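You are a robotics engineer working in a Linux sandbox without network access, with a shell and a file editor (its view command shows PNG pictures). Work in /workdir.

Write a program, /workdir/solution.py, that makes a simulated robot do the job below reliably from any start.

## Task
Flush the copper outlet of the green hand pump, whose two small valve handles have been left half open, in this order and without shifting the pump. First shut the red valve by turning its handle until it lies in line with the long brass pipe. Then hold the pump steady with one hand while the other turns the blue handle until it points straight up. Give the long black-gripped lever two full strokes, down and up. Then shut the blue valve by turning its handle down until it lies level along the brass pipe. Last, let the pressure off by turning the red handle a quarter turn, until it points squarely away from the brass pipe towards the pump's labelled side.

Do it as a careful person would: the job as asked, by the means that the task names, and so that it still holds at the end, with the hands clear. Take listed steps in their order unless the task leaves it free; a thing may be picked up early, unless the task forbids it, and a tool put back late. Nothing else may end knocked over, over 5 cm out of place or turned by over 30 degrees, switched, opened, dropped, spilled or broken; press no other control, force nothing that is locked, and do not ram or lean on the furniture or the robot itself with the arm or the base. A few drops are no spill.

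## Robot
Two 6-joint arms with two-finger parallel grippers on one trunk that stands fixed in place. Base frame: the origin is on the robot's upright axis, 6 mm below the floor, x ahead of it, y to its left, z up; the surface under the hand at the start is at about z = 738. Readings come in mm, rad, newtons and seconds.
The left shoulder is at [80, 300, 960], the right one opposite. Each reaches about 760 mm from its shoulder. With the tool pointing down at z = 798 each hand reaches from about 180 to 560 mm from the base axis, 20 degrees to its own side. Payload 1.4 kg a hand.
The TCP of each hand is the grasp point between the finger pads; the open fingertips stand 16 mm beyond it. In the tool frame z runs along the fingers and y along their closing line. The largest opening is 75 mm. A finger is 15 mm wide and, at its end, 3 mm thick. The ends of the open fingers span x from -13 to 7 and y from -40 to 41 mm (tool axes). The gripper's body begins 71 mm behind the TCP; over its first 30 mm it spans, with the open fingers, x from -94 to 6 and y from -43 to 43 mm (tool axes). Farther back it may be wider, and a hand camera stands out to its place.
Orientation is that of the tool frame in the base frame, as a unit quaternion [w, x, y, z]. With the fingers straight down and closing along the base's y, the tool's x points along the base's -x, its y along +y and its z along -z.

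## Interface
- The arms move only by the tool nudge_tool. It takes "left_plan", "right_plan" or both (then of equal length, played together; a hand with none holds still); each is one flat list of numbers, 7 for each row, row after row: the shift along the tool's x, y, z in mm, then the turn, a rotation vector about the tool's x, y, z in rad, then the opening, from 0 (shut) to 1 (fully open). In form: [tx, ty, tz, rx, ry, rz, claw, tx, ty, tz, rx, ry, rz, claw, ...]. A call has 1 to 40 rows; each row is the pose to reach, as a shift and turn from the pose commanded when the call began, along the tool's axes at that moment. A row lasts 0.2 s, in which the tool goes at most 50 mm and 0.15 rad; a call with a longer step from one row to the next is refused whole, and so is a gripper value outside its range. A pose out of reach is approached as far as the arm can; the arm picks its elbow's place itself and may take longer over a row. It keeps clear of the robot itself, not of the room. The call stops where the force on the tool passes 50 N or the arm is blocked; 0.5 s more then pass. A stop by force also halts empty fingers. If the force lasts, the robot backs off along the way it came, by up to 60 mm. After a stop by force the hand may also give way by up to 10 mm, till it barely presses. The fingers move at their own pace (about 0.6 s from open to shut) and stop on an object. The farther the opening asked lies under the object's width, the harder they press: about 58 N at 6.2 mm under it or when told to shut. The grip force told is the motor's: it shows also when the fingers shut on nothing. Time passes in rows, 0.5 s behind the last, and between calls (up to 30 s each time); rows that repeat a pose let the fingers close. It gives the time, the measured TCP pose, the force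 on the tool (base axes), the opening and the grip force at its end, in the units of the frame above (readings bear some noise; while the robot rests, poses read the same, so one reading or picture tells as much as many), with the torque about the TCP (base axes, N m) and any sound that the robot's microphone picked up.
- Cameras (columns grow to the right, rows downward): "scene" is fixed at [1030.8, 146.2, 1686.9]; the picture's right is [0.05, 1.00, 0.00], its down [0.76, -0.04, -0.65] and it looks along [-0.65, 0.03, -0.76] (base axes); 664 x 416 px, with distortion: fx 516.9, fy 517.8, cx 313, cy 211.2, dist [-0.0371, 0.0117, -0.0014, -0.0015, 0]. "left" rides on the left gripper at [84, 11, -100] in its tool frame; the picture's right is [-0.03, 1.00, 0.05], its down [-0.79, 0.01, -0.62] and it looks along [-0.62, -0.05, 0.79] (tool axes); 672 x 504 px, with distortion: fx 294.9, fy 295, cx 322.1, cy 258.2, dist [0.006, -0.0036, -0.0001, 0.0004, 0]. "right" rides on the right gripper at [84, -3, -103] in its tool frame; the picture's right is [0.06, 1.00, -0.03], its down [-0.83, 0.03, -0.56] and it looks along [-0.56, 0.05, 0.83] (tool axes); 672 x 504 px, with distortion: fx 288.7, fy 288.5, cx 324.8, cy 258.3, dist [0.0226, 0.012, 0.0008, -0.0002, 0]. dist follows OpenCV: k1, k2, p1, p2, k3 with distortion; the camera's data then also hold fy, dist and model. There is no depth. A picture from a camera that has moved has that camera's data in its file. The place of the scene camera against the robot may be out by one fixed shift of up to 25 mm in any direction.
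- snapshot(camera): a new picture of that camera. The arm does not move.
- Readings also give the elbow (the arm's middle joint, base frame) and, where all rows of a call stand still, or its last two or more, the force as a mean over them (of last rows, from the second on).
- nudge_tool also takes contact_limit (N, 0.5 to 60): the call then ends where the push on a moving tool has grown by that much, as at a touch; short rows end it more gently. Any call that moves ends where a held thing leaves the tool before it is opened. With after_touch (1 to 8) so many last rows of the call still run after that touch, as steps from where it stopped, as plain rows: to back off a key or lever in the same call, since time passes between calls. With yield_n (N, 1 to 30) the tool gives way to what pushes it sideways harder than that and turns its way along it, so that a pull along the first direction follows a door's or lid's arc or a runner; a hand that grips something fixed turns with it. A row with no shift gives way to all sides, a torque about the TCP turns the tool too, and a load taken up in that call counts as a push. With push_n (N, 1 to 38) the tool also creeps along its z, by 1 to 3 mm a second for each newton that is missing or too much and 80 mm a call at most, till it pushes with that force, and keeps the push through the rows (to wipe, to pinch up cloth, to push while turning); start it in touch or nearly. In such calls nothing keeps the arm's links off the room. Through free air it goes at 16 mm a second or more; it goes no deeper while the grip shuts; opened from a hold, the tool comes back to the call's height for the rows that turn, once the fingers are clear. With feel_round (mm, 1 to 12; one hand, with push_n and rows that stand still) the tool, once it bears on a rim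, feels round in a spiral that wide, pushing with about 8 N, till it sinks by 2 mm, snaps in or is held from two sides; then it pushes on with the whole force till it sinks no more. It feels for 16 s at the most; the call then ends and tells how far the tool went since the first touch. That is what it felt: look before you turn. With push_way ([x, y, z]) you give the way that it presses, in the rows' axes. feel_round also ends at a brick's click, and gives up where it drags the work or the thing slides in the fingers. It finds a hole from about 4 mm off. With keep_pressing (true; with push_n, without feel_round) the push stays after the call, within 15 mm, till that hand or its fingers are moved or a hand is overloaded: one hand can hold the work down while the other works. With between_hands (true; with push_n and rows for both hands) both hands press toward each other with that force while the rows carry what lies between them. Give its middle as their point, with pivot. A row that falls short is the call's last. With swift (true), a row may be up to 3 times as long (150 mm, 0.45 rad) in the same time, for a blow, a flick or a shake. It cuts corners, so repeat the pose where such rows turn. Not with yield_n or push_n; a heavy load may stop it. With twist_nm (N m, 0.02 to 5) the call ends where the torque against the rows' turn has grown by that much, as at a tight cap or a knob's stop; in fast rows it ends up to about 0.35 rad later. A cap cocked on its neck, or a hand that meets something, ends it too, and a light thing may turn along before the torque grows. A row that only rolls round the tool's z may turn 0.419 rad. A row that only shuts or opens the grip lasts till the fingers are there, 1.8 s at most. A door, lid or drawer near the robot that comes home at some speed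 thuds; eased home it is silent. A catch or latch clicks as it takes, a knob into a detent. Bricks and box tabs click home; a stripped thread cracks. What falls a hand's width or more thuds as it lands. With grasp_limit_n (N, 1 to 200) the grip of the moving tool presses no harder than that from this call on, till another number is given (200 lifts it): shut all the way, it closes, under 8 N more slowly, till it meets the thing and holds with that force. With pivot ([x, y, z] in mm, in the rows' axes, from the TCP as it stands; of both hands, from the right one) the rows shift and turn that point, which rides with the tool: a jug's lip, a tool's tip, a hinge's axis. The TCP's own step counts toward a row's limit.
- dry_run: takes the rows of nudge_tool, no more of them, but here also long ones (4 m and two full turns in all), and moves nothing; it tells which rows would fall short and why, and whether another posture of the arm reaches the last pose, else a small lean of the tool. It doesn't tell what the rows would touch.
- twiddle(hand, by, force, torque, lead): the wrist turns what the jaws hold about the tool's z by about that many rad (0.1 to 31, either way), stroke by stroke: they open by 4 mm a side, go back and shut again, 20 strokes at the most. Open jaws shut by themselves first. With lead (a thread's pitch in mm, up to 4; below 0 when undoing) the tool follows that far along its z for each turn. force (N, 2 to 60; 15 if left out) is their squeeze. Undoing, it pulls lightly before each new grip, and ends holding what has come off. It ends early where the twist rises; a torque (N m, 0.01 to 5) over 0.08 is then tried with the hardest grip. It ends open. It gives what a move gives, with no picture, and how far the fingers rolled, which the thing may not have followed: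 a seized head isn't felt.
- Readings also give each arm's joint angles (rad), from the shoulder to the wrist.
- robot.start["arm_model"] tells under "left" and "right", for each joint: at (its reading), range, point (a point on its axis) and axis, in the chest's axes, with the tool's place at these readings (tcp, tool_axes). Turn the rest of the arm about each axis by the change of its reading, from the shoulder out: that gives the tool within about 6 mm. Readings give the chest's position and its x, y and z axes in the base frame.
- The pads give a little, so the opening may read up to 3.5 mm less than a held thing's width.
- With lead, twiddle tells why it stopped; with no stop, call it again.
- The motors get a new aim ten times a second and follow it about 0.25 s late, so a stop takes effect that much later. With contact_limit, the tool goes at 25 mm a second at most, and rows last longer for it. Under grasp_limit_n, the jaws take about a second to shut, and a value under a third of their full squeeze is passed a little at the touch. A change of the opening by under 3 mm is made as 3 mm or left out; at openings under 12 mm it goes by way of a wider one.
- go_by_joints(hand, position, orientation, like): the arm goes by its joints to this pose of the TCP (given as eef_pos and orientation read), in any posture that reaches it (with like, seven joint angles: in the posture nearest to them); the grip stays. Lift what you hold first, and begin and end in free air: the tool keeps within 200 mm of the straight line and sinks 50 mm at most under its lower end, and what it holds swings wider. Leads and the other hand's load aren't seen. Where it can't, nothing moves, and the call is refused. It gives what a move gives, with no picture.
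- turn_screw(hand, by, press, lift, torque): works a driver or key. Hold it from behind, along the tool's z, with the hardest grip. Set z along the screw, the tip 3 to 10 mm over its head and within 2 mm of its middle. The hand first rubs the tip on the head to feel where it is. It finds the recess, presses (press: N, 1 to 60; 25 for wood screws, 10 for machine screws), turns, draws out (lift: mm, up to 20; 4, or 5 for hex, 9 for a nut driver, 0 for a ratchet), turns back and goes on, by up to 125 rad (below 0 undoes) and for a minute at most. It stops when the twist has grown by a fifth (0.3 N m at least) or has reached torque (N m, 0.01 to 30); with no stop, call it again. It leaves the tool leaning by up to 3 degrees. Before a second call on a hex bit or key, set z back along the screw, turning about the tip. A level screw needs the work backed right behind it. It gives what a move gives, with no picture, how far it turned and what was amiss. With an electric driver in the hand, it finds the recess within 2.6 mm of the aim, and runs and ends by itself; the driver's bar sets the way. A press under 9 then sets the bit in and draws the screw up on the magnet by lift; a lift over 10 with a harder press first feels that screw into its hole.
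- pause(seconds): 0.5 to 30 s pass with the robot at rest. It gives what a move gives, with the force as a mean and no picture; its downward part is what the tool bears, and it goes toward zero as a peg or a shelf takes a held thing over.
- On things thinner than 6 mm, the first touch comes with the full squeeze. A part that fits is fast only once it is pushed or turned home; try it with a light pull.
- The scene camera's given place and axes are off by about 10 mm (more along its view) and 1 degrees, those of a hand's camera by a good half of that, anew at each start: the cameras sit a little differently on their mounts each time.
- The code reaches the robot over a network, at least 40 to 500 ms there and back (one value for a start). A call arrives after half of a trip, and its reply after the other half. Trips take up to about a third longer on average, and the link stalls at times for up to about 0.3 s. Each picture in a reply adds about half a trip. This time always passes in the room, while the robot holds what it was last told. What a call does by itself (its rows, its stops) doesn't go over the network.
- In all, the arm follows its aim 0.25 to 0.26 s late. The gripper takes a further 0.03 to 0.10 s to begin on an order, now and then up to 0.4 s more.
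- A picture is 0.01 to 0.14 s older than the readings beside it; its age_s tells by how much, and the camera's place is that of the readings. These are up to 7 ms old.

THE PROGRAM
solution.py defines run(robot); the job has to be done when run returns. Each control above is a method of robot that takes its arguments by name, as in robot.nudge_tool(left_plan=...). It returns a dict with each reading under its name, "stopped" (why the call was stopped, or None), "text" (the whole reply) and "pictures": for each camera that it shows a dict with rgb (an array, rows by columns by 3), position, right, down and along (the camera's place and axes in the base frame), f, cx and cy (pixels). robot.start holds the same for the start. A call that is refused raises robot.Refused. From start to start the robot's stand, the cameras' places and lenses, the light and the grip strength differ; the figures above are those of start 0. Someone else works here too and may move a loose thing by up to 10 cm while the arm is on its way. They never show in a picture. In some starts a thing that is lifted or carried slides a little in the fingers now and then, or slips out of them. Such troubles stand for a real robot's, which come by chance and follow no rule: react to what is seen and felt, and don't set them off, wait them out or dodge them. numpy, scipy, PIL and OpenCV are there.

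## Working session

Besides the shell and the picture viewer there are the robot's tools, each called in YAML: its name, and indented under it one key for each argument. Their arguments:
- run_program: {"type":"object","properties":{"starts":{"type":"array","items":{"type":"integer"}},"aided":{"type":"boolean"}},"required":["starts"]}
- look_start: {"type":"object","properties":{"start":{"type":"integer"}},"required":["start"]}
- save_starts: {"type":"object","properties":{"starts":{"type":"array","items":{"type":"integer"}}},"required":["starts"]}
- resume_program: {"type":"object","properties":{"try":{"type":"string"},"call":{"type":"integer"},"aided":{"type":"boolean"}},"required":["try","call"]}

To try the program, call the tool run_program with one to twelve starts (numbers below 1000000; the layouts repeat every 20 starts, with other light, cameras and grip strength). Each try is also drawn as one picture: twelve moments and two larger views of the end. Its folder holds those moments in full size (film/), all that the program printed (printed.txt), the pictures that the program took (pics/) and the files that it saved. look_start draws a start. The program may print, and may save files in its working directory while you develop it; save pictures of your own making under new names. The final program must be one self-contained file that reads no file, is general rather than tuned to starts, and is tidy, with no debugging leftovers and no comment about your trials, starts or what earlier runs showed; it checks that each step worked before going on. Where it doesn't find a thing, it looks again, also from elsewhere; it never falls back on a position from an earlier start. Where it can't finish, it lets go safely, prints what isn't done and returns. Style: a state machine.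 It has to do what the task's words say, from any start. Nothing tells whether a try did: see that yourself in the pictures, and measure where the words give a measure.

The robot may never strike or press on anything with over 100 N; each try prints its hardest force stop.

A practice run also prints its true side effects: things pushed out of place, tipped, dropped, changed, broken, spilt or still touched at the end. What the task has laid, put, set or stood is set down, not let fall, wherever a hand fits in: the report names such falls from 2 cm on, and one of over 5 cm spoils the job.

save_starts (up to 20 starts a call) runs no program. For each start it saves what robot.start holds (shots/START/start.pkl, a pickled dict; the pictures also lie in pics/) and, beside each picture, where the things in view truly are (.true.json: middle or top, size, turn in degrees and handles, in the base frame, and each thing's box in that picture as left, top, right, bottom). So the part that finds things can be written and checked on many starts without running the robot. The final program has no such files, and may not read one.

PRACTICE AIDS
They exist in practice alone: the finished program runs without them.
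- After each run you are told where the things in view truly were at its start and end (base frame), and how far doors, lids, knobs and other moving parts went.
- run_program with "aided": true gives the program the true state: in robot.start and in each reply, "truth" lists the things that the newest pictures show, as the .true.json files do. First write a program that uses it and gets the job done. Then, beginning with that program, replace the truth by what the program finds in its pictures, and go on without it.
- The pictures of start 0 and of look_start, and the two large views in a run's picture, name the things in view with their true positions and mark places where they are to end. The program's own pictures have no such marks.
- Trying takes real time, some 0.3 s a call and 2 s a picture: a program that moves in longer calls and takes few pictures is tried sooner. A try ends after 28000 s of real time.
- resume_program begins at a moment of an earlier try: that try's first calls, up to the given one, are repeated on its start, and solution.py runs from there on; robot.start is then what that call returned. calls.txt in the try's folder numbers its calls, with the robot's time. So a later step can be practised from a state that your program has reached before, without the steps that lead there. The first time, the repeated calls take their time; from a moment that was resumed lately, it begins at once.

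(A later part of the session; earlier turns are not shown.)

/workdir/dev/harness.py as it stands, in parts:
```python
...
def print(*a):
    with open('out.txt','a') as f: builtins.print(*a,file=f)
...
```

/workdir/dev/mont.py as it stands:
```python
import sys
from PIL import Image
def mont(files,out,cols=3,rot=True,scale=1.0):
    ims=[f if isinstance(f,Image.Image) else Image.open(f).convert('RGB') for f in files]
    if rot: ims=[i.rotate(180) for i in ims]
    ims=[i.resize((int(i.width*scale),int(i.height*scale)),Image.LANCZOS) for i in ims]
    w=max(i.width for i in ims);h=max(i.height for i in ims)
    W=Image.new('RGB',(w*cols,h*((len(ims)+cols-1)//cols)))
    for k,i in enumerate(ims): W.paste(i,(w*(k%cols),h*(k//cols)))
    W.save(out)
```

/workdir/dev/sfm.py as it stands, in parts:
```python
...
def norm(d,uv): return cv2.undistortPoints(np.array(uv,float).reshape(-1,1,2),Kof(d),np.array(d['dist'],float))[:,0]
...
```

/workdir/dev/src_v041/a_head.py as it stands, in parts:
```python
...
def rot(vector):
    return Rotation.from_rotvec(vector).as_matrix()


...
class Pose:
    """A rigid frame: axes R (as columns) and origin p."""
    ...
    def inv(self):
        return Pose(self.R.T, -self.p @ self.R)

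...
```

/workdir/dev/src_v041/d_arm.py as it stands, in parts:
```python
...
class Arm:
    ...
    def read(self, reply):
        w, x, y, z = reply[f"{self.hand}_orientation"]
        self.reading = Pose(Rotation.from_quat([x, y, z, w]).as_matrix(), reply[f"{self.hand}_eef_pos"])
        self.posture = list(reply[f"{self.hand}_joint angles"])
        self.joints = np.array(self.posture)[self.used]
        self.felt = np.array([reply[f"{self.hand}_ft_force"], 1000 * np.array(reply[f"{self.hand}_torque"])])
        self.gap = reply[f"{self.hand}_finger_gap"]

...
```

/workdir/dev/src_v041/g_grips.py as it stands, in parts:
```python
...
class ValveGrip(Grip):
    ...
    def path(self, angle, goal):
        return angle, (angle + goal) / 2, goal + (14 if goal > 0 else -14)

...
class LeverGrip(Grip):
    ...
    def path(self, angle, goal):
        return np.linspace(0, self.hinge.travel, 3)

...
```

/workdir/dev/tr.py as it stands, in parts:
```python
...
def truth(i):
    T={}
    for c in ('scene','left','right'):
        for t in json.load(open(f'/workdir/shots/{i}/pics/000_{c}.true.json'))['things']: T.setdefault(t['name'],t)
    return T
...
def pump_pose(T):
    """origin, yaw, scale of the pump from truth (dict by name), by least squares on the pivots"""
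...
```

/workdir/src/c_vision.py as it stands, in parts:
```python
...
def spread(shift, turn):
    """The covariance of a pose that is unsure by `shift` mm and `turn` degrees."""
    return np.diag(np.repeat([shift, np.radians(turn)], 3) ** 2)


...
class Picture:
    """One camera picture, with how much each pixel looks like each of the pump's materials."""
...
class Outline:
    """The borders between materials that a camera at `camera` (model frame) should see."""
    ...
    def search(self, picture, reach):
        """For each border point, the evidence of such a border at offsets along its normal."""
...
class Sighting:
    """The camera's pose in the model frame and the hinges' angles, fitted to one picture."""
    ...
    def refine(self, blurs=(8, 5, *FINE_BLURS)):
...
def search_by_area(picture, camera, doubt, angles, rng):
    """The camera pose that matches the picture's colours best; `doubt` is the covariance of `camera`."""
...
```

run_program:
  starts: [51860,52881,53902,54923,55944,56965,57986,59007,60028,61049]

```text
start 51860: the program ran to its end; ended at 437 s after 261 calls; force stops 0; side effects: none; picture: runs/041_start51860/film.png
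truly, at the start (base frame, mm): red release valve middle [568.0, 215.0, 902.0], turned to 45.0 degrees (shut 0.0, open 90.0); green test pump middle [634.0, 200.0, 858.0], turned -85.0 degrees; blue stub valve middle [579.0, 65.0, 927.0], turned to 45.0 degrees (shut 0.0, open 90.0); pump lever middle [672.0, 199.0, 1050.0], turned to -0.0 degrees (shut 0.0, open 36.0); narrow waste elbow middle [461.0, -205.0, 758.0], turned -25.0 degrees; wide waste elbow middle [565.0, -234.0, 761.0], turned -54.0 degrees; cream cleaner flip lid middle [440.0, 515.0, 940.0], turned to -0.0 degrees (shut 0.0, open 150.0); cream cleaner middle [440.0, 515.0, 837.0], turned 37.0 degrees; waste pipe adaptor middle [592.0, -339.0, 760.0], turned -85.0 degrees; swept waste bend middle [540.0, -436.0, 761.0], turned -136.0 degrees; brass blanking cap middle [590.0, 166.0, 906.0], turned -85.0 degrees; pump piston middle [662.0, 304.0, 931.0], slid to 0.0 (shut 0.0, open 39.0); swept waste tee middle [632.0, -286.0, 761.0], turned -50.0 degrees; large push-fit coupler collet middle [476.0, -531.0, 756.0], slid to -0.0 (shut 0.0, open 1.0); large push-fit coupler collar middle [491.0, -526.0, 756.0], turned to -0.0 degrees (shut 0.0, open 90.0); large push-fit coupler middle [509.0, -519.0, 756.0], turned 18.0 degrees
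truly, at the end (base frame, mm): red release valve middle [560.0, 231.0, 902.0], turned to 90.0 degrees (shut 0.0, open 90.0); green test pump middle [634.0, 200.0, 858.0], turned -85.0 degrees; blue stub valve middle [580.0, 56.0, 904.0], turned to -0.0 degrees (shut 0.0, open 90.0); pump lever middle [672.0, 199.0, 1050.0], turned to -0.0 degrees (shut 0.0, open 36.0); pump gauge needle middle [565.0, 317.0, 935.0], turned to 0.0 degrees (shut 0.0, open 270.0); brass blanking cap middle [590.0, 166.0, 906.0], turned -85.0 degrees; cream cleaner flip lid middle [440.0, 515.0, 940.0], turned to -0.0 degrees (shut 0.0, open 150.0); narrow waste elbow middle [461.0, -205.0, 758.0], turned -25.0 degrees; pump piston middle [662.0, 304.0, 931.0], slid to 0.0 (shut 0.0, open 39.0); wide waste elbow middle [565.0, -234.0, 761.0], turned -54.0 degrees
truly, parts that move: red release valve turns from 0 (shut) to 90 (open) degrees: 45 at the start, -0 to 90 on the way, 90 at the end; blue stub valve turns from 0 (shut) to 90 (open) degrees: 45 at the start, -0 to 90 on the way, -0 at the end; pump lever turns from 0 (shut) to 36 (open) degrees: -0 at the start, -0 to 36 on the way, -0 at the end; cream cleaner flip lid turns from 0 (shut) to 150 (open) degrees: -0 at the start, -0 to -0 on the way, -0 at the end; pump piston slides from 0 (shut) to 39 (open) mm: 0 at the start, 0 to 38.5 on the way, 0 at the end; large push-fit coupler collet slides from 0 (shut) to 1 (open) mm: -0 at the start, -0 to -0 on the way, -0 at the end; large push-fit coupler collar turns from 0 (shut) to 90 (open) degrees: -0 at the start, -0 to -0 on the way, -0 at the end; large push-fit coupler collar turns from 0 (shut) to 90 (open) degrees: -0 at the start, -0 to -0 on the way, -0 at the end
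Done: the outlet is flushed, the blue valve is shut and the red valve is open.

start 52881: the program ran to its end; ended at 469 s after 270 calls; force stops 0; side effects: none; picture: runs/041_start52881/film.png
truly, at the start (base frame, mm): red release valve middle [589.0, 53.0, 969.0], turned to 45.0 degrees (shut 0.0, open 90.0); green test pump middle [658.0, 31.0, 922.0], turned -89.0 degrees; blue stub valve middle [588.0, -108.0, 996.0], turned to 45.0 degrees (shut 0.0, open 90.0); pump lever middle [699.0, 27.0, 1128.0], turned to -0.0 degrees (shut 0.0, open 36.0); furniture polish can middle [482.0, -263.0, 894.0], turned -142.0 degrees; lid middle [482.0, -263.0, 989.0], turned -142.0 degrees; narrow waste elbow middle [449.0, -462.0, 815.0], turned -17.0 degrees; small clip jaw middle [666.0, 290.0, 832.0], turned to -5.0 degrees (shut -5.0, open 20.0); front right small clip lid middle [675.0, 290.0, 839.0], turned to -0.0 degrees (shut 0.0, open 150.0); wide waste elbow middle [549.0, -427.0, 818.0], turned -58.0 degrees; wide waste pipe middle [483.0, 596.0, 815.0], turned -89.0 degrees; long plastic pipe middle [713.0, 363.0, 830.0], turned -89.0 degrees; pump piston middle [697.0, 140.0, 1000.0], slid to 0.0 (shut 0.0, open 42.0); pipe clip board middle [740.0, 363.0, 816.0], turned -89.0 degrees; waste pipe adaptor middle [569.0, -541.0, 817.0], turned -89.0 degrees; brass blanking cap middle [609.0, -1.0, 973.0], turned -89.0 degrees
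truly, at the end (base frame, mm): red release valve middle [581.0, 70.0, 969.0], turned to 87.0 degrees (shut 0.0, open 90.0); green test pump middle [658.0, 31.0, 922.0], turned -89.0 degrees; blue stub valve middle [588.0, -118.0, 972.0], turned to -0.0 degrees (shut 0.0, open 90.0); pump lever middle [699.0, 27.0, 1128.0], turned to -0.0 degrees (shut 0.0, open 36.0); lid middle [482.0, -263.0, 989.0], turned -142.0 degrees; furniture polish can middle [482.0, -263.0, 894.0], turned -142.0 degrees; pump gauge needle middle [595.0, 162.0, 1005.0], turned to 0.0 degrees (shut 0.0, open 270.0); brass blanking cap middle [609.0, -1.0, 973.0], turned -89.0 degrees; pump piston middle [697.0, 140.0, 1000.0], slid to 0.0 (shut 0.0, open 42.0); narrow waste elbow middle [449.0, -462.0, 815.0], turned -17.0 degrees
truly, parts that move: red release valve turns from 0 (shut) to 90 (open) degrees: 45 at the start, -0 to 87 on the way, 87 at the end; blue stub valve turns from 0 (shut) to 90 (open) degrees: 45 at the start, -0 to 90 on the way, -0 at the end; pump lever turns from 0 (shut) to 36 (open) degrees: -0 at the start, -0 to 36 on the way, -0 at the end; small clip jaw turns from -5 (shut) to 20 (open) degrees: -5 at the start, -5 to -5 on the way, -5 at the end; front right small clip lid turns from 0 (shut) to 150 (open) degrees: -0 at the start, -0 to -0 on the way, -0 at the end; pump piston slides from 0 (shut) to 42 (open) mm: 0 at the start, 0 to 41.3 on the way, 0 at the end; small loose clip left lid turns from 0 (shut) to 150 (open) degrees: -0 at the start, -0 to -0 on the way, -0 at the end; small loose clip right lid turns from 0 (shut) to 150 (open) degrees: -0 at the start, -0 to -0 on the way, -0 at the end
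Done: the outlet is flushed, the blue valve is shut and the red valve is open.

start 53902: the program ran to its end; ended at 334 s after 255 calls; force stops 0; side effects: none; picture: runs/041_start53902/film.png
truly, at the start (base frame, mm): red release valve middle [595.0, 140.0, 876.0], turned to 45.0 degrees (shut 0.0, open 90.0); green test pump middle [658.0, 123.0, 834.0], turned -87.0 degrees; blue stub valve middle [599.0, -7.0, 901.0], turned to 45.0 degrees (shut 0.0, open 90.0); pump lever middle [696.0, 121.0, 1021.0], turned to -0.0 degrees (shut 0.0, open 36.0); narrow waste elbow middle [479.0, -295.0, 736.0], turned -15.0 degrees; lid middle [469.0, 449.0, 941.0], turned -98.0 degrees; cleaner bottle middle [469.0, 449.0, 833.0], turned -98.0 degrees; thick bleach bottle middle [523.0, -195.0, 840.0], turned 69.0 degrees; lid middle [523.0, -195.0, 954.0], turned 69.0 degrees; wide waste elbow middle [576.0, -298.0, 738.0], turned -56.0 degrees; waste pipe adaptor middle [598.0, -401.0, 738.0], turned -87.0 degrees; swept waste bend middle [524.0, -494.0, 739.0], turned -137.0 degrees; swept waste tee middle [639.0, -351.0, 738.0], turned -52.0 degrees; small clip jaw middle [655.0, 359.0, 751.0], turned to -5.0 degrees (shut -5.0, open 20.0); brass blanking cap middle [615.0, 92.0, 880.0], turned -87.0 degrees; front right small clip lid middle [664.0, 359.0, 757.0], turned to -0.0 degrees (shut 0.0, open 150.0)
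truly, at the end (base frame, mm): red release valve middle [587.0, 156.0, 876.0], turned to 90.0 degrees (shut 0.0, open 90.0); green test pump middle [658.0, 123.0, 834.0], turned -87.0 degrees; blue stub valve middle [600.0, -16.0, 879.0], turned to -0.0 degrees (shut 0.0, open 90.0); pump lever middle [696.0, 121.0, 1021.0], turned to -0.0 degrees (shut 0.0, open 36.0); lid middle [523.0, -195.0, 954.0], turned 69.0 degrees; lid middle [469.0, 449.0, 941.0], turned -98.0 degrees; pump gauge needle middle [595.0, 240.0, 909.0], turned to 0.0 degrees (shut 0.0, open 270.0); thick bleach bottle middle [523.0, -195.0, 840.0], turned 69.0 degrees; brass blanking cap middle [615.0, 92.0, 880.0], turned -87.0 degrees; cleaner bottle middle [469.0, 449.0, 833.0], turned -98.0 degrees; pump piston middle [690.0, 224.0, 905.0], slid to 0.0 (shut 0.0, open 39.0)
truly, parts that move: red release valve turns from 0 (shut) to 90 (open) degrees: 45 at the start, -0 to 90 on the way, 90 at the end; blue stub valve turns from 0 (shut) to 90 (open) degrees: 45 at the start, -0 to 90 on the way, -0 at the end; pump lever turns from 0 (shut) to 36 (open) degrees: -0 at the start, -0 to 36 on the way, -0 at the end; small clip jaw turns from -5 (shut) to 20 (open) degrees: -5 at the start, -5 to -5 on the way, -5 at the end; front right small clip lid turns from 0 (shut) to 150 (open) degrees: -0 at the start, -0 to -0 on the way, -0 at the end; large push-fit coupler collar turns from 0 (shut) to 90 (open) degrees: 0 at the start, 0 to 0 on the way, 0 at the end; large push-fit coupler collar turns from 0 (shut) to 90 (open) degrees: 0 at the start, 0 to 0 on the way, 0 at the end; small push-fit elbow collet slides from 0 (shut) to 1 (open) mm: -0 at the start, -0 to -0 on the way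, -0 at the end
Done: the outlet is flushed, the blue valve is shut and the red valve is open.

start 54923: the program ran to its end; ended at 351 s after 252 calls; force stops 0; side effects: none; picture: runs/041_start54923/film.png
truly, at the start (base frame, mm): red release valve middle [605.0, 176.0, 875.0], turned to 45.0 degrees (shut 0.0, open 90.0); green test pump middle [669.0, 161.0, 832.0], turned -85.0 degrees; blue stub valve middle [615.0, 29.0, 900.0], turned to 45.0 degrees (shut 0.0, open 90.0); pump lever middle [707.0, 160.0, 1021.0], turned to -0.0 degrees (shut 0.0, open 36.0); narrow waste elbow middle [510.0, -274.0, 734.0], turned -30.0 degrees; lid middle [514.0, 462.0, 940.0], turned -47.0 degrees; cleaner bottle middle [514.0, 462.0, 831.0], turned -47.0 degrees; lid middle [567.0, -164.0, 893.0], turned 151.0 degrees; furniture polish can middle [567.0, -164.0, 806.0], turned 151.0 degrees; swept waste bend middle [541.0, -431.0, 737.0], turned -162.0 degrees; wide waste elbow middle [601.0, -265.0, 737.0], turned -54.0 degrees; waste pipe adaptor middle [627.0, -367.0, 736.0], turned -85.0 degrees; brass blanking cap middle [627.0, 128.0, 879.0], turned -85.0 degrees; pump piston middle [698.0, 263.0, 903.0], slid to 0.0 (shut 0.0, open 39.0); small clip jaw middle [659.0, 397.0, 750.0], turned to -5.0 degrees (shut -5.0, open 20.0); front right small clip lid middle [667.0, 398.0, 756.0], turned to -0.0 degrees (shut 0.0, open 150.0)
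truly, at the end (base frame, mm): red release valve middle [597.0, 192.0, 875.0], turned to 90.0 degrees (shut 0.0, open 90.0); green test pump middle [669.0, 161.0, 832.0], turned -85.0 degrees; blue stub valve middle [615.0, 20.0, 878.0], turned to -0.0 degrees (shut 0.0, open 90.0); pump lever middle [707.0, 160.0, 1021.0], turned to -0.0 degrees (shut 0.0, open 36.0); lid middle [567.0, -164.0, 893.0], turned 151.0 degrees; lid middle [514.0, 462.0, 940.0], turned -47.0 degrees; pump gauge needle middle [603.0, 277.0, 908.0], turned to 0.0 degrees (shut 0.0, open 270.0); brass blanking cap middle [626.0, 129.0, 879.0], turned -85.0 degrees; furniture polish can middle [567.0, -164.0, 806.0], turned 151.0 degrees; cleaner bottle middle [514.0, 462.0, 831.0], turned -47.0 degrees
truly, parts that move: red release valve turns from 0 (shut) to 90 (open) degrees: 45 at the start, -0 to 90 on the way, 90 at the end; blue stub valve turns from 0 (shut) to 90 (open) degrees: 45 at the start, -0 to 90 on the way, -0 at the end; pump lever turns from 0 (shut) to 36 (open) degrees: -0 at the start, -0 to 36 on the way, -0 at the end; pump piston slides from 0 (shut) to 39 (open) mm: 0 at the start, 0 to 37.8 on the way, 0 at the end; small clip jaw turns from -5 (shut) to 20 (open) degrees: -5 at the start, -5 to -5 on the way, -5 at the end; front right small clip lid turns from 0 (shut) to 150 (open) degrees: -0 at the start, -0 to -0 on the way, -0 at the end; large push-fit coupler collet slides from 0 (shut) to 1 (open) mm: -0 at the start, -0 to -0 on the way, -0 at the end; large push-fit coupler collar turns from 0 (shut) to 90 (open) degrees: -0 at the start, -0 to -0 on the way, -0 at the end
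Done: the outlet is flushed, the blue valve is shut and the red valve is open.

start 55944: the program ran to its end; ended at 352 s after 269 calls; force stops 0; side effects: none; picture: runs/041_start55944/film.png
truly, at the start (base frame, mm): red release valve middle [557.0, 24.0, 965.0], turned to 45.0 degrees (shut 0.0, open 90.0); green test pump middle [624.0, -2.0, 918.0], turned -93.0 degrees; blue stub valve middle [544.0, -136.0, 993.0], turned to 45.0 degrees (shut 0.0, open 90.0); pump lever middle [665.0, -9.0, 1125.0], turned to -0.0 degrees (shut 0.0, open 36.0); narrow waste elbow middle [367.0, -411.0, 811.0], turned -38.0 degrees; wide waste elbow middle [481.0, -453.0, 814.0], turned -62.0 degrees; small clip jaw middle [651.0, 256.0, 828.0], turned to -5.0 degrees (shut -5.0, open 20.0); front right small clip lid middle [660.0, 255.0, 835.0], turned to -0.0 degrees (shut 0.0, open 150.0); swept waste tee middle [543.0, -518.0, 813.0], turned -58.0 degrees; small loose clip left lid middle [623.0, -450.0, 797.0], turned to -0.0 degrees (shut 0.0, open 150.0); small double pipe clip middle [615.0, -475.0, 797.0], turned -69.0 degrees; waste pipe adaptor middle [492.0, -568.0, 813.0], turned -93.0 degrees; wide waste pipe middle [491.0, 576.0, 811.0], turned -93.0 degrees; back right small clip lid middle [700.0, 253.0, 835.0], turned to -0.0 degrees (shut 0.0, open 150.0); long plastic pipe middle [704.0, 325.0, 826.0], turned -93.0 degrees; small loose clip right lid middle [637.0, -488.0, 797.0], turned to -0.0 degrees (shut 0.0, open 150.0)
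truly, at the end (base frame, mm): red release valve middle [550.0, 44.0, 965.0], turned to 90.0 degrees (shut 0.0, open 90.0); green test pump middle [624.0, -2.0, 918.0], turned -94.0 degrees; blue stub valve middle [542.0, -146.0, 968.0], turned to -0.0 degrees (shut 0.0, open 90.0); pump lever middle [665.0, -9.0, 1125.0], turned to -0.0 degrees (shut 0.0, open 36.0); pump gauge needle middle [571.0, 134.0, 1001.0], turned to 0.0 degrees (shut 0.0, open 270.0); brass blanking cap middle [572.0, -30.0, 970.0], turned -94.0 degrees; narrow waste elbow middle [367.0, -411.0, 811.0], turned -38.0 degrees; pump piston middle [672.0, 104.0, 997.0], slid to 0.0 (shut 0.0, open 43.0); wide waste elbow middle [481.0, -453.0, 814.0], turned -62.0 degrees
truly, parts that move: red release valve turns from 0 (shut) to 90 (open) degrees: 45 at the start, -0 to 90 on the way, 90 at the end; blue stub valve turns from 0 (shut) to 90 (open) degrees: 45 at the start, -0 to 90 on the way, -0 at the end; pump lever turns from 0 (shut) to 36 (open) degrees: -0 at the start, -0 to 36 on the way, -0 at the end; small clip jaw turns from -5 (shut) to 20 (open) degrees: -5 at the start, -5 to -5 on the way, -5 at the end; front right small clip lid turns from 0 (shut) to 150 (open) degrees: -0 at the start, -0 to -0 on the way, -0 at the end; small loose clip left lid turns from 0 (shut) to 150 (open) degrees: -0 at the start, -0 to -0 on the way, -0 at the end; back right small clip lid turns from 0 (shut) to 150 (open) degrees: -0 at the start, -0 to -0 on the way, -0 at the end; small loose clip right lid turns from 0 (shut) to 150 (open) degrees: -0 at the start, -0 to -0 on the way, -0 at the end
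Done: the outlet is flushed, the blue valve is shut and the red valve is open.

start 56965: the program ran to its end; ended at 413 s after 261 calls; force stops 0; side effects: none; picture: runs/041_start56965/film.png
truly, at the start (base frame, mm): red release valve middle [574.0, 56.0, 967.0], turned to 45.0 degrees (shut 0.0, open 90.0); green test pump middle [639.0, 26.0, 920.0], turned -96.0 degrees; blue stub valve middle [552.0, -104.0, 994.0], turned to 45.0 degrees (shut 0.0, open 90.0); pump lever middle [680.0, 17.0, 1127.0], turned to -0.0 degrees (shut 0.0, open 36.0); narrow waste elbow middle [355.0, -347.0, 813.0], turned 1.0 degrees; wide waste elbow middle [473.0, -416.0, 816.0], turned -65.0 degrees; swept waste tee middle [531.0, -485.0, 815.0], turned -61.0 degrees; waste pipe adaptor middle [478.0, -532.0, 815.0], turned -96.0 degrees; small loose clip left lid middle [615.0, -421.0, 799.0], turned to -0.0 degrees (shut 0.0, open 150.0); small double pipe clip middle [606.0, -445.0, 799.0], turned -72.0 degrees; small clip jaw middle [679.0, 282.0, 830.0], turned to -5.0 degrees (shut -5.0, open 20.0); front right small clip lid middle [688.0, 281.0, 836.0], turned to -0.0 degrees (shut 0.0, open 150.0); large loose clip left lid middle [590.0, -524.0, 799.0], turned to 97.0 degrees (shut 0.0, open 150.0); swept waste bend middle [389.0, -606.0, 816.0], turned -130.0 degrees; clear pipe clip bag middle [710.0, -300.0, 823.0], turned -96.0 degrees; large double pipe clip middle [580.0, -567.0, 799.0], turned -69.0 degrees
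truly, at the end (base frame, mm): red release valve middle [568.0, 75.0, 967.0], turned to 90.0 degrees (shut 0.0, open 90.0); green test pump middle [639.0, 26.0, 920.0], turned -96.0 degrees; blue stub valve middle [551.0, -114.0, 970.0], turned to -0.0 degrees (shut 0.0, open 90.0); pump lever middle [680.0, 17.0, 1127.0], turned to -0.0 degrees (shut 0.0, open 36.0); pump gauge needle middle [593.0, 164.0, 1003.0], turned to 0.0 degrees (shut 0.0, open 270.0); narrow waste elbow middle [355.0, -347.0, 813.0], turned 1.0 degrees; brass blanking cap middle [586.0, 0.0, 972.0], turned -96.0 degrees; pump piston middle [692.0, 129.0, 998.0], slid to 0.0 (shut 0.0, open 42.0); wide waste elbow middle [473.0, -416.0, 816.0], turned -65.0 degrees
truly, parts that move: red release valve turns from 0 (shut) to 90 (open) degrees: 45 at the start, -0 to 90 on the way, 90 at the end; blue stub valve turns from 0 (shut) to 90 (open) degrees: 45 at the start, -0 to 90 on the way, -0 at the end; pump lever turns from 0 (shut) to 36 (open) degrees: -0 at the start, -0 to 36 on the way, -0 at the end; small loose clip left lid turns from 0 (shut) to 150 (open) degrees: -0 at the start, -0 to -0 on the way, -0 at the end; small clip jaw turns from -5 (shut) to 20 (open) degrees: -5 at the start, -5 to -5 on the way, -5 at the end; front right small clip lid turns from 0 (shut) to 150 (open) degrees: -0 at the start, -0 to -0 on the way, -0 at the end; large loose clip left lid turns from 0 (shut) to 150 (open) degrees: 97 at the start, 97 to 97 on the way, 97 at the end; pump piston slides from 0 (shut) to 42 (open) mm: 0 at the start, 0 to 41.4 on the way, 0 at the end
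Done: the outlet is flushed, the blue valve is shut and the red valve is open.

start 57986: the program ran to its end; ended at 390 s after 283 calls; force stops 0; side effects: none; picture: runs/041_start57986/film.png
truly, at the start (base frame, mm): red release valve middle [599.0, 124.0, 899.0], turned to 45.0 degrees (shut 0.0, open 90.0); green test pump middle [664.0, 106.0, 855.0], turned -87.0 degrees; blue stub valve middle [602.0, -26.0, 924.0], turned to 45.0 degrees (shut 0.0, open 90.0); pump lever middle [703.0, 104.0, 1048.0], turned to -0.0 degrees (shut 0.0, open 36.0); narrow waste elbow middle [459.0, -332.0, 755.0], turned -55.0 degrees; thick bleach bottle middle [491.0, 363.0, 861.0], turned -40.0 degrees; wide waste elbow middle [574.0, -325.0, 757.0], turned -57.0 degrees; waste pipe adaptor middle [596.0, -431.0, 756.0], turned -88.0 degrees; swept waste bend middle [504.0, -519.0, 758.0], turned -154.0 degrees; swept waste tee middle [638.0, -380.0, 757.0], turned -53.0 degrees; small clip jaw middle [697.0, -304.0, 741.0], turned to -5.0 degrees (shut -5.0, open 20.0); small double pipe clip middle [701.0, -332.0, 741.0], turned -63.0 degrees; valve cap middle [648.0, -501.0, 772.0], turned -87.0 degrees; small loose clip left lid middle [706.0, -309.0, 741.0], turned to -0.0 degrees (shut 0.0, open 150.0); air admittance valve middle [648.0, -501.0, 752.0], turned -87.0 degrees; large push-fit coupler collar middle [485.0, -613.0, 752.0], turned to -0.0 degrees (shut 0.0, open 90.0)
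truly, at the end (base frame, mm): red release valve middle [591.0, 141.0, 899.0], turned to 89.2 degrees (shut 0.0, open 90.0); green test pump middle [664.0, 106.0, 855.0], turned -88.0 degrees; blue stub valve middle [602.0, -35.0, 901.0], turned to -0.0 degrees (shut 0.0, open 90.0); pump lever middle [703.0, 103.0, 1048.0], turned to -0.0 degrees (shut 0.0, open 36.0); lid middle [491.0, 363.0, 978.0], turned -40.0 degrees; pump gauge needle middle [602.0, 227.0, 932.0], turned to 0.0 degrees (shut 0.0, open 270.0); thick bleach bottle middle [491.0, 363.0, 861.0], turned -40.0 degrees; brass blanking cap middle [619.0, 75.0, 903.0], turned -88.0 degrees; narrow waste elbow middle [459.0, -332.0, 755.0], turned -55.0 degrees; pump piston middle [698.0, 209.0, 928.0], slid to 0.0 (shut 0.0, open 40.0)
truly, parts that move: red release valve turns from 0 (shut) to 90 (open) degrees: 45 at the start, -0 to 89.2 on the way, 89.2 at the end; blue stub valve turns from 0 (shut) to 90 (open) degrees: 45 at the start, -0 to 90 on the way, -0 at the end; pump lever turns from 0 (shut) to 36 (open) degrees: -0 at the start, -0 to 36 on the way, -0 at the end; small clip jaw turns from -5 (shut) to 20 (open) degrees: -5 at the start, -5 to -5 on the way, -5 at the end; small loose clip left lid turns from 0 (shut) to 150 (open) degrees: -0 at the start, -0 to -0 on the way, -0 at the end; large push-fit coupler collar turns from 0 (shut) to 90 (open) degrees: -0 at the start, -0 to -0 on the way, -0 at the end; large push-fit coupler collet slides from 0 (shut) to 1 (open) mm: -0 at the start, -0 to -0 on the way, -0 at the end; pump piston slides from 0 (shut) to 40 (open) mm: 0 at the start, 0 to 38.7 on the way, 0 at the end
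Done: the outlet is flushed, the blue valve is shut and the red valve is open.

start 59007: the program ran to its end; ended at 344 s after 264 calls; force stops 0; side effects: none; picture: runs/041_start59007/film.png
truly, at the start (base frame, mm): red release valve middle [591.0, 100.0, 891.0], turned to 45.0 degrees (shut 0.0, open 90.0); green test pump middle [654.0, 77.0, 848.0], turned -91.0 degrees; blue stub valve middle [584.0, -48.0, 917.0], turned to 45.0 degrees (shut 0.0, open 90.0); pump lever middle [692.0, 72.0, 1038.0], turned to -0.0 degrees (shut 0.0, open 36.0); narrow waste elbow middle [444.0, -339.0, 750.0], turned -17.0 degrees; wide waste elbow middle [535.0, -340.0, 752.0], turned -61.0 degrees; waste pipe adaptor middle [549.0, -446.0, 751.0], turned -92.0 degrees; swept waste tee middle [594.0, -398.0, 752.0], turned -57.0 degrees; swept waste bend middle [465.0, -517.0, 753.0], turned -119.0 degrees; small clip jaw middle [671.0, 315.0, 765.0], turned to -5.0 degrees (shut -5.0, open 20.0); small clip jaw middle [657.0, -328.0, 737.0], turned to -5.0 degrees (shut -5.0, open 20.0); front right small clip lid middle [679.0, 314.0, 772.0], turned to -0.0 degrees (shut 0.0, open 150.0); small double pipe clip middle [659.0, -356.0, 737.0], turned -67.0 degrees; small loose clip left lid middle [666.0, -334.0, 737.0], turned to -0.0 degrees (shut 0.0, open 150.0); valve cap middle [595.0, -518.0, 767.0], turned -91.0 degrees; large loose clip left lid middle [651.0, -429.0, 737.0], turned to 97.0 degrees (shut 0.0, open 150.0)
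truly, at the end (base frame, mm): red release valve middle [585.0, 117.0, 891.0], turned to 89.8 degrees (shut 0.0, open 90.0); green test pump middle [654.0, 77.0, 848.0], turned -91.0 degrees; blue stub valve middle [583.0, -57.0, 894.0], turned to -0.0 degrees (shut 0.0, open 90.0); pump lever middle [692.0, 72.0, 1038.0], turned to -0.0 degrees (shut 0.0, open 36.0); pump gauge needle middle [601.0, 200.0, 925.0], turned to 0.0 degrees (shut 0.0, open 270.0); brass blanking cap middle [607.0, 50.0, 896.0], turned -91.0 degrees; narrow waste elbow middle [444.0, -339.0, 750.0], turned -17.0 degrees; pump piston middle [694.0, 176.0, 920.0], slid to 0.0 (shut 0.0, open 39.0)
truly, parts that move: red release valve turns from 0 (shut) to 90 (open) degrees: 45 at the start, -0 to 89.8 on the way, 89.8 at the end; blue stub valve turns from 0 (shut) to 90 (open) degrees: 45 at the start, -0 to 90 on the way, -0 at the end; pump lever turns from 0 (shut) to 36 (open) degrees: -0 at the start, -0 to 36 on the way, -0 at the end; small clip jaw turns from -5 (shut) to 20 (open) degrees: -5 at the start, -5 to -5 on the way, -5 at the end; small clip jaw turns from -5 (shut) to 20 (open) degrees: -5 at the start, -5 to -5 on the way, -5 at the end; front right small clip lid turns from 0 (shut) to 150 (open) degrees: -0 at the start, -0 to -0 on the way, -0 at the end; small loose clip left lid turns from 0 (shut) to 150 (open) degrees: -0 at the start, -0 to -0 on the way, -0 at the end; large loose clip left lid turns from 0 (shut) to 150 (open) degrees: 97 at the start, 97 to 97 on the way, 97 at the end
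Done: the outlet is flushed, the blue valve is shut and the red valve is open.

start 60028: the program ran to its end; ended at 386 s after 285 calls; force stops 0; side effects: none; picture: runs/041_start60028/film.png
truly, at the start (base frame, mm): red release valve middle [626.0, 79.0, 904.0], turned to 45.0 degrees (shut 0.0, open 90.0); green test pump middle [688.0, 52.0, 861.0], turned -95.0 degrees; blue stub valve middle [609.0, -70.0, 930.0], turned to 45.0 degrees (shut 0.0, open 90.0); pump lever middle [726.0, 44.0, 1053.0], turned to -0.0 degrees (shut 0.0, open 36.0); cream cleaner middle [568.0, 324.0, 839.0], turned -45.0 degrees; narrow waste elbow middle [441.0, -370.0, 761.0], turned -18.0 degrees; lid middle [497.0, -235.0, 923.0], turned -169.0 degrees; furniture polish can middle [497.0, -235.0, 834.0], turned -169.0 degrees; wide waste elbow middle [540.0, -361.0, 763.0], turned -65.0 degrees; waste pipe adaptor middle [546.0, -469.0, 763.0], turned -95.0 degrees; swept waste bend middle [465.0, -546.0, 764.0], turned -99.0 degrees; swept waste tee middle [595.0, -424.0, 763.0], turned -60.0 degrees; brass blanking cap middle [639.0, 28.0, 909.0], turned -95.0 degrees; wide waste pipe middle [583.0, 594.0, 761.0], turned -95.0 degrees; large push-fit coupler collar middle [412.0, -633.0, 759.0], turned to -0.0 degrees (shut 0.0, open 90.0); pump piston middle [736.0, 149.0, 933.0], slid to 0.0 (shut 0.0, open 39.0)
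truly, at the end (base frame, mm): red release valve middle [621.0, 97.0, 904.0], turned to 90.0 degrees (shut 0.0, open 90.0); green test pump middle [688.0, 52.0, 861.0], turned -95.0 degrees; blue stub valve middle [608.0, -79.0, 907.0], turned to -0.0 degrees (shut 0.0, open 90.0); pump lever middle [726.0, 44.0, 1053.0], turned to -0.0 degrees (shut 0.0, open 36.0); lid middle [497.0, -235.0, 923.0], turned -169.0 degrees; cream cleaner flip lid middle [568.0, 324.0, 943.0], turned to -0.0 degrees (shut 0.0, open 150.0); furniture polish can middle [497.0, -235.0, 834.0], turned -169.0 degrees; pump gauge needle middle [643.0, 180.0, 938.0], turned to 0.0 degrees (shut 0.0, open 270.0); cream cleaner middle [568.0, 324.0, 839.0], turned -45.0 degrees; narrow waste elbow middle [441.0, -370.0, 761.0], turned -18.0 degrees; brass blanking cap middle [639.0, 28.0, 909.0], turned -95.0 degrees
truly, parts that move: red release valve turns from 0 (shut) to 90 (open) degrees: 45 at the start, -0 to 90 on the way, 90 at the end; blue stub valve turns from 0 (shut) to 90 (open) degrees: 45 at the start, -0 to 90 on the way, -0 at the end; pump lever turns from 0 (shut) to 36 (open) degrees: -0 at the start, -0 to 36 on the way, -0 at the end; large push-fit coupler collar turns from 0 (shut) to 90 (open) degrees: -0 at the start, -0 to -0 on the way, -0 at the end; pump piston slides from 0 (shut) to 39 (open) mm: 0 at the start, 0 to 38.5 on the way, 0 at the end; large push-fit coupler collar turns from 0 (shut) to 90 (open) degrees: -0 at the start, -0 to -0 on the way, -0 at the end; large push-fit coupler collar turns from 0 (shut) to 90 (open) degrees: -0 at the start, -0 to -0 on the way, -0 at the end; large push-fit coupler collet slides from 0 (shut) to 1 (open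) mm: -0 at the start, -0 to -0 on the way, -0 at the end
Done: the outlet is flushed, the blue valve is shut and the red valve is open.

start 61049: the program ran to its end; ended at 412 s after 266 calls; force stops 0; side effects: none; picture: runs/041_start61049/film.png
truly, at the start (base frame, mm): red release valve middle [628.0, 77.0, 853.0], turned to 45.0 degrees (shut 0.0, open 90.0); green test pump middle [687.0, 52.0, 811.0], turned -95.0 degrees; blue stub valve middle [612.0, -66.0, 877.0], turned to 45.0 degrees (shut 0.0, open 90.0); pump lever middle [723.0, 45.0, 995.0], turned to -0.0 degrees (shut 0.0, open 36.0); narrow waste elbow middle [444.0, -314.0, 715.0], turned -22.0 degrees; wide waste elbow middle [550.0, -346.0, 718.0], turned -64.0 degrees; waste pipe adaptor middle [558.0, -449.0, 717.0], turned -95.0 degrees; swept waste tee middle [604.0, -406.0, 718.0], turned -60.0 degrees; swept waste bend middle [455.0, -530.0, 718.0], turned -127.0 degrees; small clip jaw middle [668.0, -341.0, 703.0], turned to -5.0 degrees (shut -5.0, open 20.0); small double pipe clip middle [669.0, -369.0, 703.0], turned -71.0 degrees; valve cap middle [598.0, -522.0, 732.0], turned -95.0 degrees; small loose clip left lid middle [677.0, -347.0, 703.0], turned to -0.0 degrees (shut 0.0, open 150.0); air admittance valve middle [598.0, -522.0, 713.0], turned -95.0 degrees; large push-fit elbow collet middle [544.0, -558.0, 713.0], slid to -0.0 (shut 0.0, open 1.0); small clip jaw middle [685.0, -390.0, 703.0], turned to -5.0 degrees (shut -5.0, open 20.0)
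truly, at the end (base frame, mm): red release valve middle [622.0, 94.0, 853.0], turned to 90.0 degrees (shut 0.0, open 90.0); green test pump middle [686.0, 52.0, 811.0], turned -95.0 degrees; blue stub valve middle [610.0, -74.0, 856.0], turned to -0.0 degrees (shut 0.0, open 90.0); pump lever middle [723.0, 44.0, 995.0], turned to -0.0 degrees (shut 0.0, open 36.0); pump gauge needle middle [642.0, 174.0, 885.0], turned to 0.0 degrees (shut 0.0, open 270.0); narrow waste elbow middle [444.0, -314.0, 715.0], turned -22.0 degrees
truly, parts that move: red release valve turns from 0 (shut) to 90 (open) degrees: 45 at the start, -0 to 90 on the way, 90 at the end; blue stub valve turns from 0 (shut) to 90 (open) degrees: 45 at the start, -0 to 90 on the way, -0 at the end; pump lever turns from 0 (shut) to 36 (open) degrees: -0 at the start, -0 to 36 on the way, -0 at the end; small clip jaw turns from -5 (shut) to 20 (open) degrees: -5 at the start, -5 to -5 on the way, -5 at the end; small loose clip left lid turns from 0 (shut) to 150 (open) degrees: -0 at the start, -0 to -0 on the way, -0 at the end; large push-fit elbow collet slides from 0 (shut) to 1 (open) mm: -0 at the start, -0 to -0 on the way, -0 at the end; small clip jaw turns from -5 (shut) to 20 (open) degrees: -5 at the start, -5 to -5 on the way, -5 at the end; pump gauge needle turns from 0 (shut) to 270 (open) degrees: 0 at the start, 0 to 0 on the way, 0 at the end
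Done: the outlet is flushed, the blue valve is shut and the red valve is open.
```

```bash
cd /workdir; cat > dev/order.py <<'EOF'
import sys; sys.path.insert(0,'/workdir/dev'); exec(open('/workdir/dev/lib.py').read())
rng=np.random.default_rng(0)
def load(f):
    d=json.load(open(f[:-3]+'json')); d['rgb']=np.array(Image.open(f).convert('RGB')); return Picture(d)
for d in sys.argv[1:]:
    n=int(d.split('start')[1])%20
    o,a,s=pump_pose(truth(n))[:3]; P=Pose(rot(Z*a),o); off=None; seq=[]; ang=dict(red=45,blue=45,lever=36)
    for f in sorted(glob.glob(d+'/pics/*right.png'))[2:]:
        pic=load(f); g=P.inv()@pic.pose; g=Pose(g.R,g.p/s)
        if np.linalg.norm(g.p[:2])<330: continue
        if off is None: cam=Sighting(pic,search_by_area(pic,g,spread(15,4),ang,rng),ang).refine().camera
        else: cam=g@off
        S=Sighting(pic,cam,ang).refine((5,2,1)); off=g.inv()@S.camera if off is None else off
        def best(name,cands):
            sc=[]
            for c in cands:
                O=Outline(pic,S.camera,{**ang,name:c},only=name)
                if len(O.points)<3: sc.append(-9); continue
                of,ev=O.search(pic,4); fo=(ev*np.exp(-.5*(of/np.hypot(1,O.slack))**2)).sum(1); sc.append(O.weights@(fo/(fo+.15))-.25*O.weights.sum())
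            return cands[int(np.argmax(sc))]
        st='b%d/l%d'%(best('blue',[0,45,90]),best('lever',[0,1,2,4,32,34,35,36]))
        if seq[-1:]!=[st]: seq.append(st)
    print(d.split('/')[-1],' '.join(seq),flush=True)
EOF
ls -d runs/041* | xargs -n5 -P2 python dev/order.py
```

```text
041_start51860 b45/l36 b90/l36 b90/l0 b90/l36 b90/l0 b90/l36 b0/l36
041_start56965 b45/l36 b90/l36 b90/l0 b90/l36 b90/l0 b90/l36 b0/l36
041_start57986 b45/l36 b90/l36 b90/l0 b90/l36 b90/l0 b90/l36 b0/l36
041_start52881 b45/l36 b90/l36 b90/l0 b90/l36 b90/l0 b90/l36 b0/l36
041_start59007 b45/l36 b90/l36 b90/l1 b90/l0 b90/l36 b90/l1 b90/l0 b90/l36 b0/l36
041_start53902 b45/l36 b90/l36 b90/l0 b90/l36 b90/l1 b90/l0 b90/l36 b0/l36
041_start54923 b45/l36 b90/l36 b90/l0 b90/l36 b90/l0 b90/l36 b0/l36
041_start60028 b45/l36 b90/l36 b90/l0 b90/l36 b0/l36
041_start61049 b45/l36 b90/l36 b90/l0 b90/l36 b90/l0 b90/l36 b0/l36
041_start55944 b45/l36 b90/l36 b90/l0 b90/l36 b90/l0 b90/l36 b0/l36
```

```bash
cd /workdir && ls runs/041_start60028 runs/041_start60028/film; ls runs/041_start60028/pics/*.png | xargs -n1 basename | tr '\n' ' '; echo; awk 'NR>=100 && NR<=200{printf "%s", ($4=="snapshot")?"[S"$1"@"$2"]":($4=="go_by_joints"?"J":".")}' runs/041_start60028/calls.txt; echo; awk 'NR>=85 && NR<=190{printf "%s", ($4=="snapshot")?"[S"$1"]":($4=="go_by_joints"?"J":".")}' runs/041_start61049/calls.txt; echo; grep -E "take|turned|>|measure lever|thud" runs/037_start39608/out.txt | awk '/take lever/{p=1} /take blue/{p=0} p' | sed -E 's/ r -?0 b 90//; s/ pump.*//' | sed -n '9,18p;38,48p'
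```

```text
runs/041_start60028:
calls.txt
film
film.png
pics
printed.txt
solution.py

runs/041_start60028/film:
00_0s.png
01_25s.png
02_45s.png
03_68s.png
04_94s.png
05_117s.png
06_139s.png
07_178s.png
08_223s.png
09_277s.png
10_325s.png
11_386s.png
000_left.png 000_right.png 000_scene.png 004_left.png 005_right.png 008_left.png 010_right.png 015_left.png 017_left.png 033_right.png 035_right.png 038_right.png 040_right.png 042_right.png 044_right.png 047_right.png 049_right.png 051_right.png 054_right.png 056_right.png 058_right.png 061_right.png 063_right.png 065_right.png 072_left.png 075_left.png 078_left.png 092_right.png 094_right.png 120_right.png 125_right.png 130_left.png 132_left.png 134_left.png 158_right.png 171_right.png 197_right.png 203_right.png 206_left.png 208_left.png 220_right.png 222_right.png 255_right.png 263_left.png 265_left.png 288_right.png 290_right.png 292_right.png 294_right.png 296_right.png 298_right.png 300_right.png 302_right.png 304_right.png 306_right.png 309_right.png 311_right.png 313_right.png 315_right.png 317_right.png 322_left.png 
...[S103@140.8].J.[S107@150.5].[S109@153.2].[S111@155.3]....................[S132@181.4]...........[S144@196.7]......................[S167@226.0]....[S172@235.2]J.[S175@239.1].[S177@241.2]........J.[S188@257.0].[S190@259.1]..........
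...[S88].J.[S92].[S94].[S96]..................[S115].[S117].[S119].[S121]..........[S132]...........[S144].[S146].[S148].[S150]...........[S162]....[S167]J.[S170].[S172]........J.[S183].[S185].....
   > 4.9 5.1 u -0.63 [ 1.2  1.2 -1.8] 33.6 [-7.  2.  2.] tq 0.07 l 6
  text#125 heard: thud
   > 0.6 1.3 u -0.66 [-0.5 -0.4  0.5] 33.6 [10. -3.  4.] tq 0.05 l 1
   > -1.0 0.1 u -0.74 [-1.4 -0.8  0.9] 33.7 [-5.  2.  2.] tq 0.04 l 0
   > -2.2 0.1 u -0.88 [-3.  -1.9  2.1] 33.7 [-7.  2.  3.] tq 0.06 l 0
   > -2.2 -0.8 u -1.17 [-3.5 -3.1  3.5] 33.9 [ 2. -0.  6.] tq -0.01 l 0
  measure lever -0.4 TRUE l 0
turned lever 0.0 True
   > 3.7 -0.7 u -0.73 [-1.1 -1.5  1.9] 33.7 [12. -5.  2.] tq -0.06 l 0
   > 3.8 3.2 u -0.17 [-3.3 -2.2  2.8] 33.5 [12. -5.  1.] tq -0.05 l 4
   > 3.7 4.3 u -0.61 [ 0.9  0.2 -0.2] 33.2 [-4.  1.  1.] tq 0.10 l 5
  text#151 heard: thud
   > 0.0 1.1 u -0.69 [-1.3 -0.7  0.8] 33.3 [-8.  3.  2.] tq 0.04 l 1
   > -1.1 0.0 u -0.83 [-2.3 -1.2  1.1] 33.3 [-3.  0.  3.] tq 0.01 l 0
   > -2.2 0.1 u -0.98 [-3.6 -2.1  2.2] 33.5 [-4.  2.  4.] tq 0.04 l 0
   > -2.2 -0.7 u -1.28 [-3.7 -3.2  3.6] 33.6 [-0. -1.  6.] tq 0.01 l 0
  measure lever -0.4 TRUE l 0
turned lever 0.0 True
   > 3.8 -0.5 u -0.69 [ 1.1 -1.   1.8] 33.3 [12. -5. -0.] tq -0.05 l 0
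   > 4.0 3.4 u -0.12 [-0.6 -2.   3. ] 33.0 [ 8. -4.  0.] tq -0.01 l 4
   > 7.9 8.7 u -0.04 [-1.5 -2.4  4. ] 33.0 [ 4. -2. -1.] tq -0.06 l 9
```

```bash
cd /workdir && cmp solution.py dev/solution_v041.py && printf 'def run(robot):\n    robot.snapshot(camera="right")\n' > solution.py
```

```text
(no output)
```

resume_program:
  try: "041_start60028"
  call: 155

```text
start 60028: the program ran to its end; ended at 212 s after 1 calls; force stops 0; side effects: pump lever is still touched; picture: runs/042_start60028/film.png
truly, at the start (base frame, mm): red release valve middle [626.0, 79.0, 904.0], turned to 45.0 degrees (shut 0.0, open 90.0); green test pump middle [688.0, 52.0, 861.0], turned -95.0 degrees; blue stub valve middle [609.0, -70.0, 930.0], turned to 45.0 degrees (shut 0.0, open 90.0); pump lever middle [726.0, 44.0, 1053.0], turned to -0.0 degrees (shut 0.0, open 36.0); cream cleaner middle [568.0, 324.0, 839.0], turned -45.0 degrees; narrow waste elbow middle [441.0, -370.0, 761.0], turned -18.0 degrees; lid middle [497.0, -235.0, 923.0], turned -169.0 degrees; furniture polish can middle [497.0, -235.0, 834.0], turned -169.0 degrees; wide waste elbow middle [540.0, -361.0, 763.0], turned -65.0 degrees; waste pipe adaptor middle [546.0, -469.0, 763.0], turned -95.0 degrees; swept waste bend middle [465.0, -546.0, 764.0], turned -99.0 degrees; swept waste tee middle [595.0, -424.0, 763.0], turned -60.0 degrees; brass blanking cap middle [639.0, 28.0, 909.0], turned -95.0 degrees; wide waste pipe middle [583.0, 594.0, 761.0], turned -95.0 degrees; large push-fit coupler collar middle [412.0, -633.0, 759.0], turned to -0.0 degrees (shut 0.0, open 90.0); pump piston middle [736.0, 149.0, 933.0], slid to 0.0 (shut 0.0, open 39.0)
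truly, at the end (base frame, mm): red release valve middle [643.0, 70.0, 904.0], turned to 0.0 degrees (shut 0.0, open 90.0); green test pump middle [688.0, 52.0, 861.0], turned -95.0 degrees; blue stub valve middle [611.0, -47.0, 939.0], turned to 90.0 degrees (shut 0.0, open 90.0); pump lever middle [722.0, 7.0, 938.0], turned to 36.0 degrees (shut 0.0, open 36.0); brass blanking cap middle [639.0, 28.0, 909.0], turned -95.0 degrees; pump piston middle [736.0, 149.0, 895.0], slid to 38.5 (shut 0.0, open 39.0); pump gauge needle middle [643.0, 180.0, 938.0], turned to 0.0 degrees (shut 0.0, open 270.0); lid middle [497.0, -235.0, 923.0], turned -169.0 degrees; small push-fit elbow collet middle [914.0, -36.0, 754.0], slid to -0.0 (shut 0.0, open 1.0); small push-fit elbow collar middle [927.0, -37.0, 755.0], turned to 0.0 degrees (shut 0.0, open 90.0); small push-fit elbow middle [949.0, -39.0, 756.0], turned -95.0 degrees; small push-fit elbow collar middle [951.0, -18.0, 755.0], turned to 90.0 degrees (shut 0.0, open 90.0); small push-fit elbow collet middle [952.0, -5.0, 754.0], slid to -0.0 (shut 0.0, open 1.0); short plastic pipe middle [956.0, 34.0, 752.0], turned -95.0 degrees; clear pipe clip bag middle [759.0, -250.0, 771.0], turned -95.0 degrees; furniture polish can middle [497.0, -235.0, 834.0], turned -169.0 degrees
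truly, parts that move: red release valve turns from 0 (shut) to 90 (open) degrees: 45 at the start, -0 to 45 on the way, 0 at the end; blue stub valve turns from 0 (shut) to 90 (open) degrees: 45 at the start, 44.9 to 90 on the way, 90 at the end; pump lever turns from 0 (shut) to 36 (open) degrees: -0 at the start, -0 to 36 on the way, 36 at the end; large push-fit coupler collar turns from 0 (shut) to 90 (open) degrees: -0 at the start, -0 to -0 on the way, -0 at the end; pump piston slides from 0 (shut) to 39 (open) mm: 0 at the start, 0 to 38.5 on the way, 38.5 at the end; large push-fit coupler collar turns from 0 (shut) to 90 (open) degrees: -0 at the start, -0 to -0 on the way, -0 at the end; large push-fit coupler collar turns from 0 (shut) to 90 (open) degrees: -0 at the start, -0 to -0 on the way, -0 at the end; large push-fit coupler collet slides from 0 (shut) to 1 (open) mm: -0 at the start, -0 to -0 on the way, -0 at the end
```

```bash
cd /workdir && cp dev/solution_v041.py solution.py && cmp solution.py runs/041_start60028/solution.py && wc -l solution.py
```

```text
1206 solution.py
```

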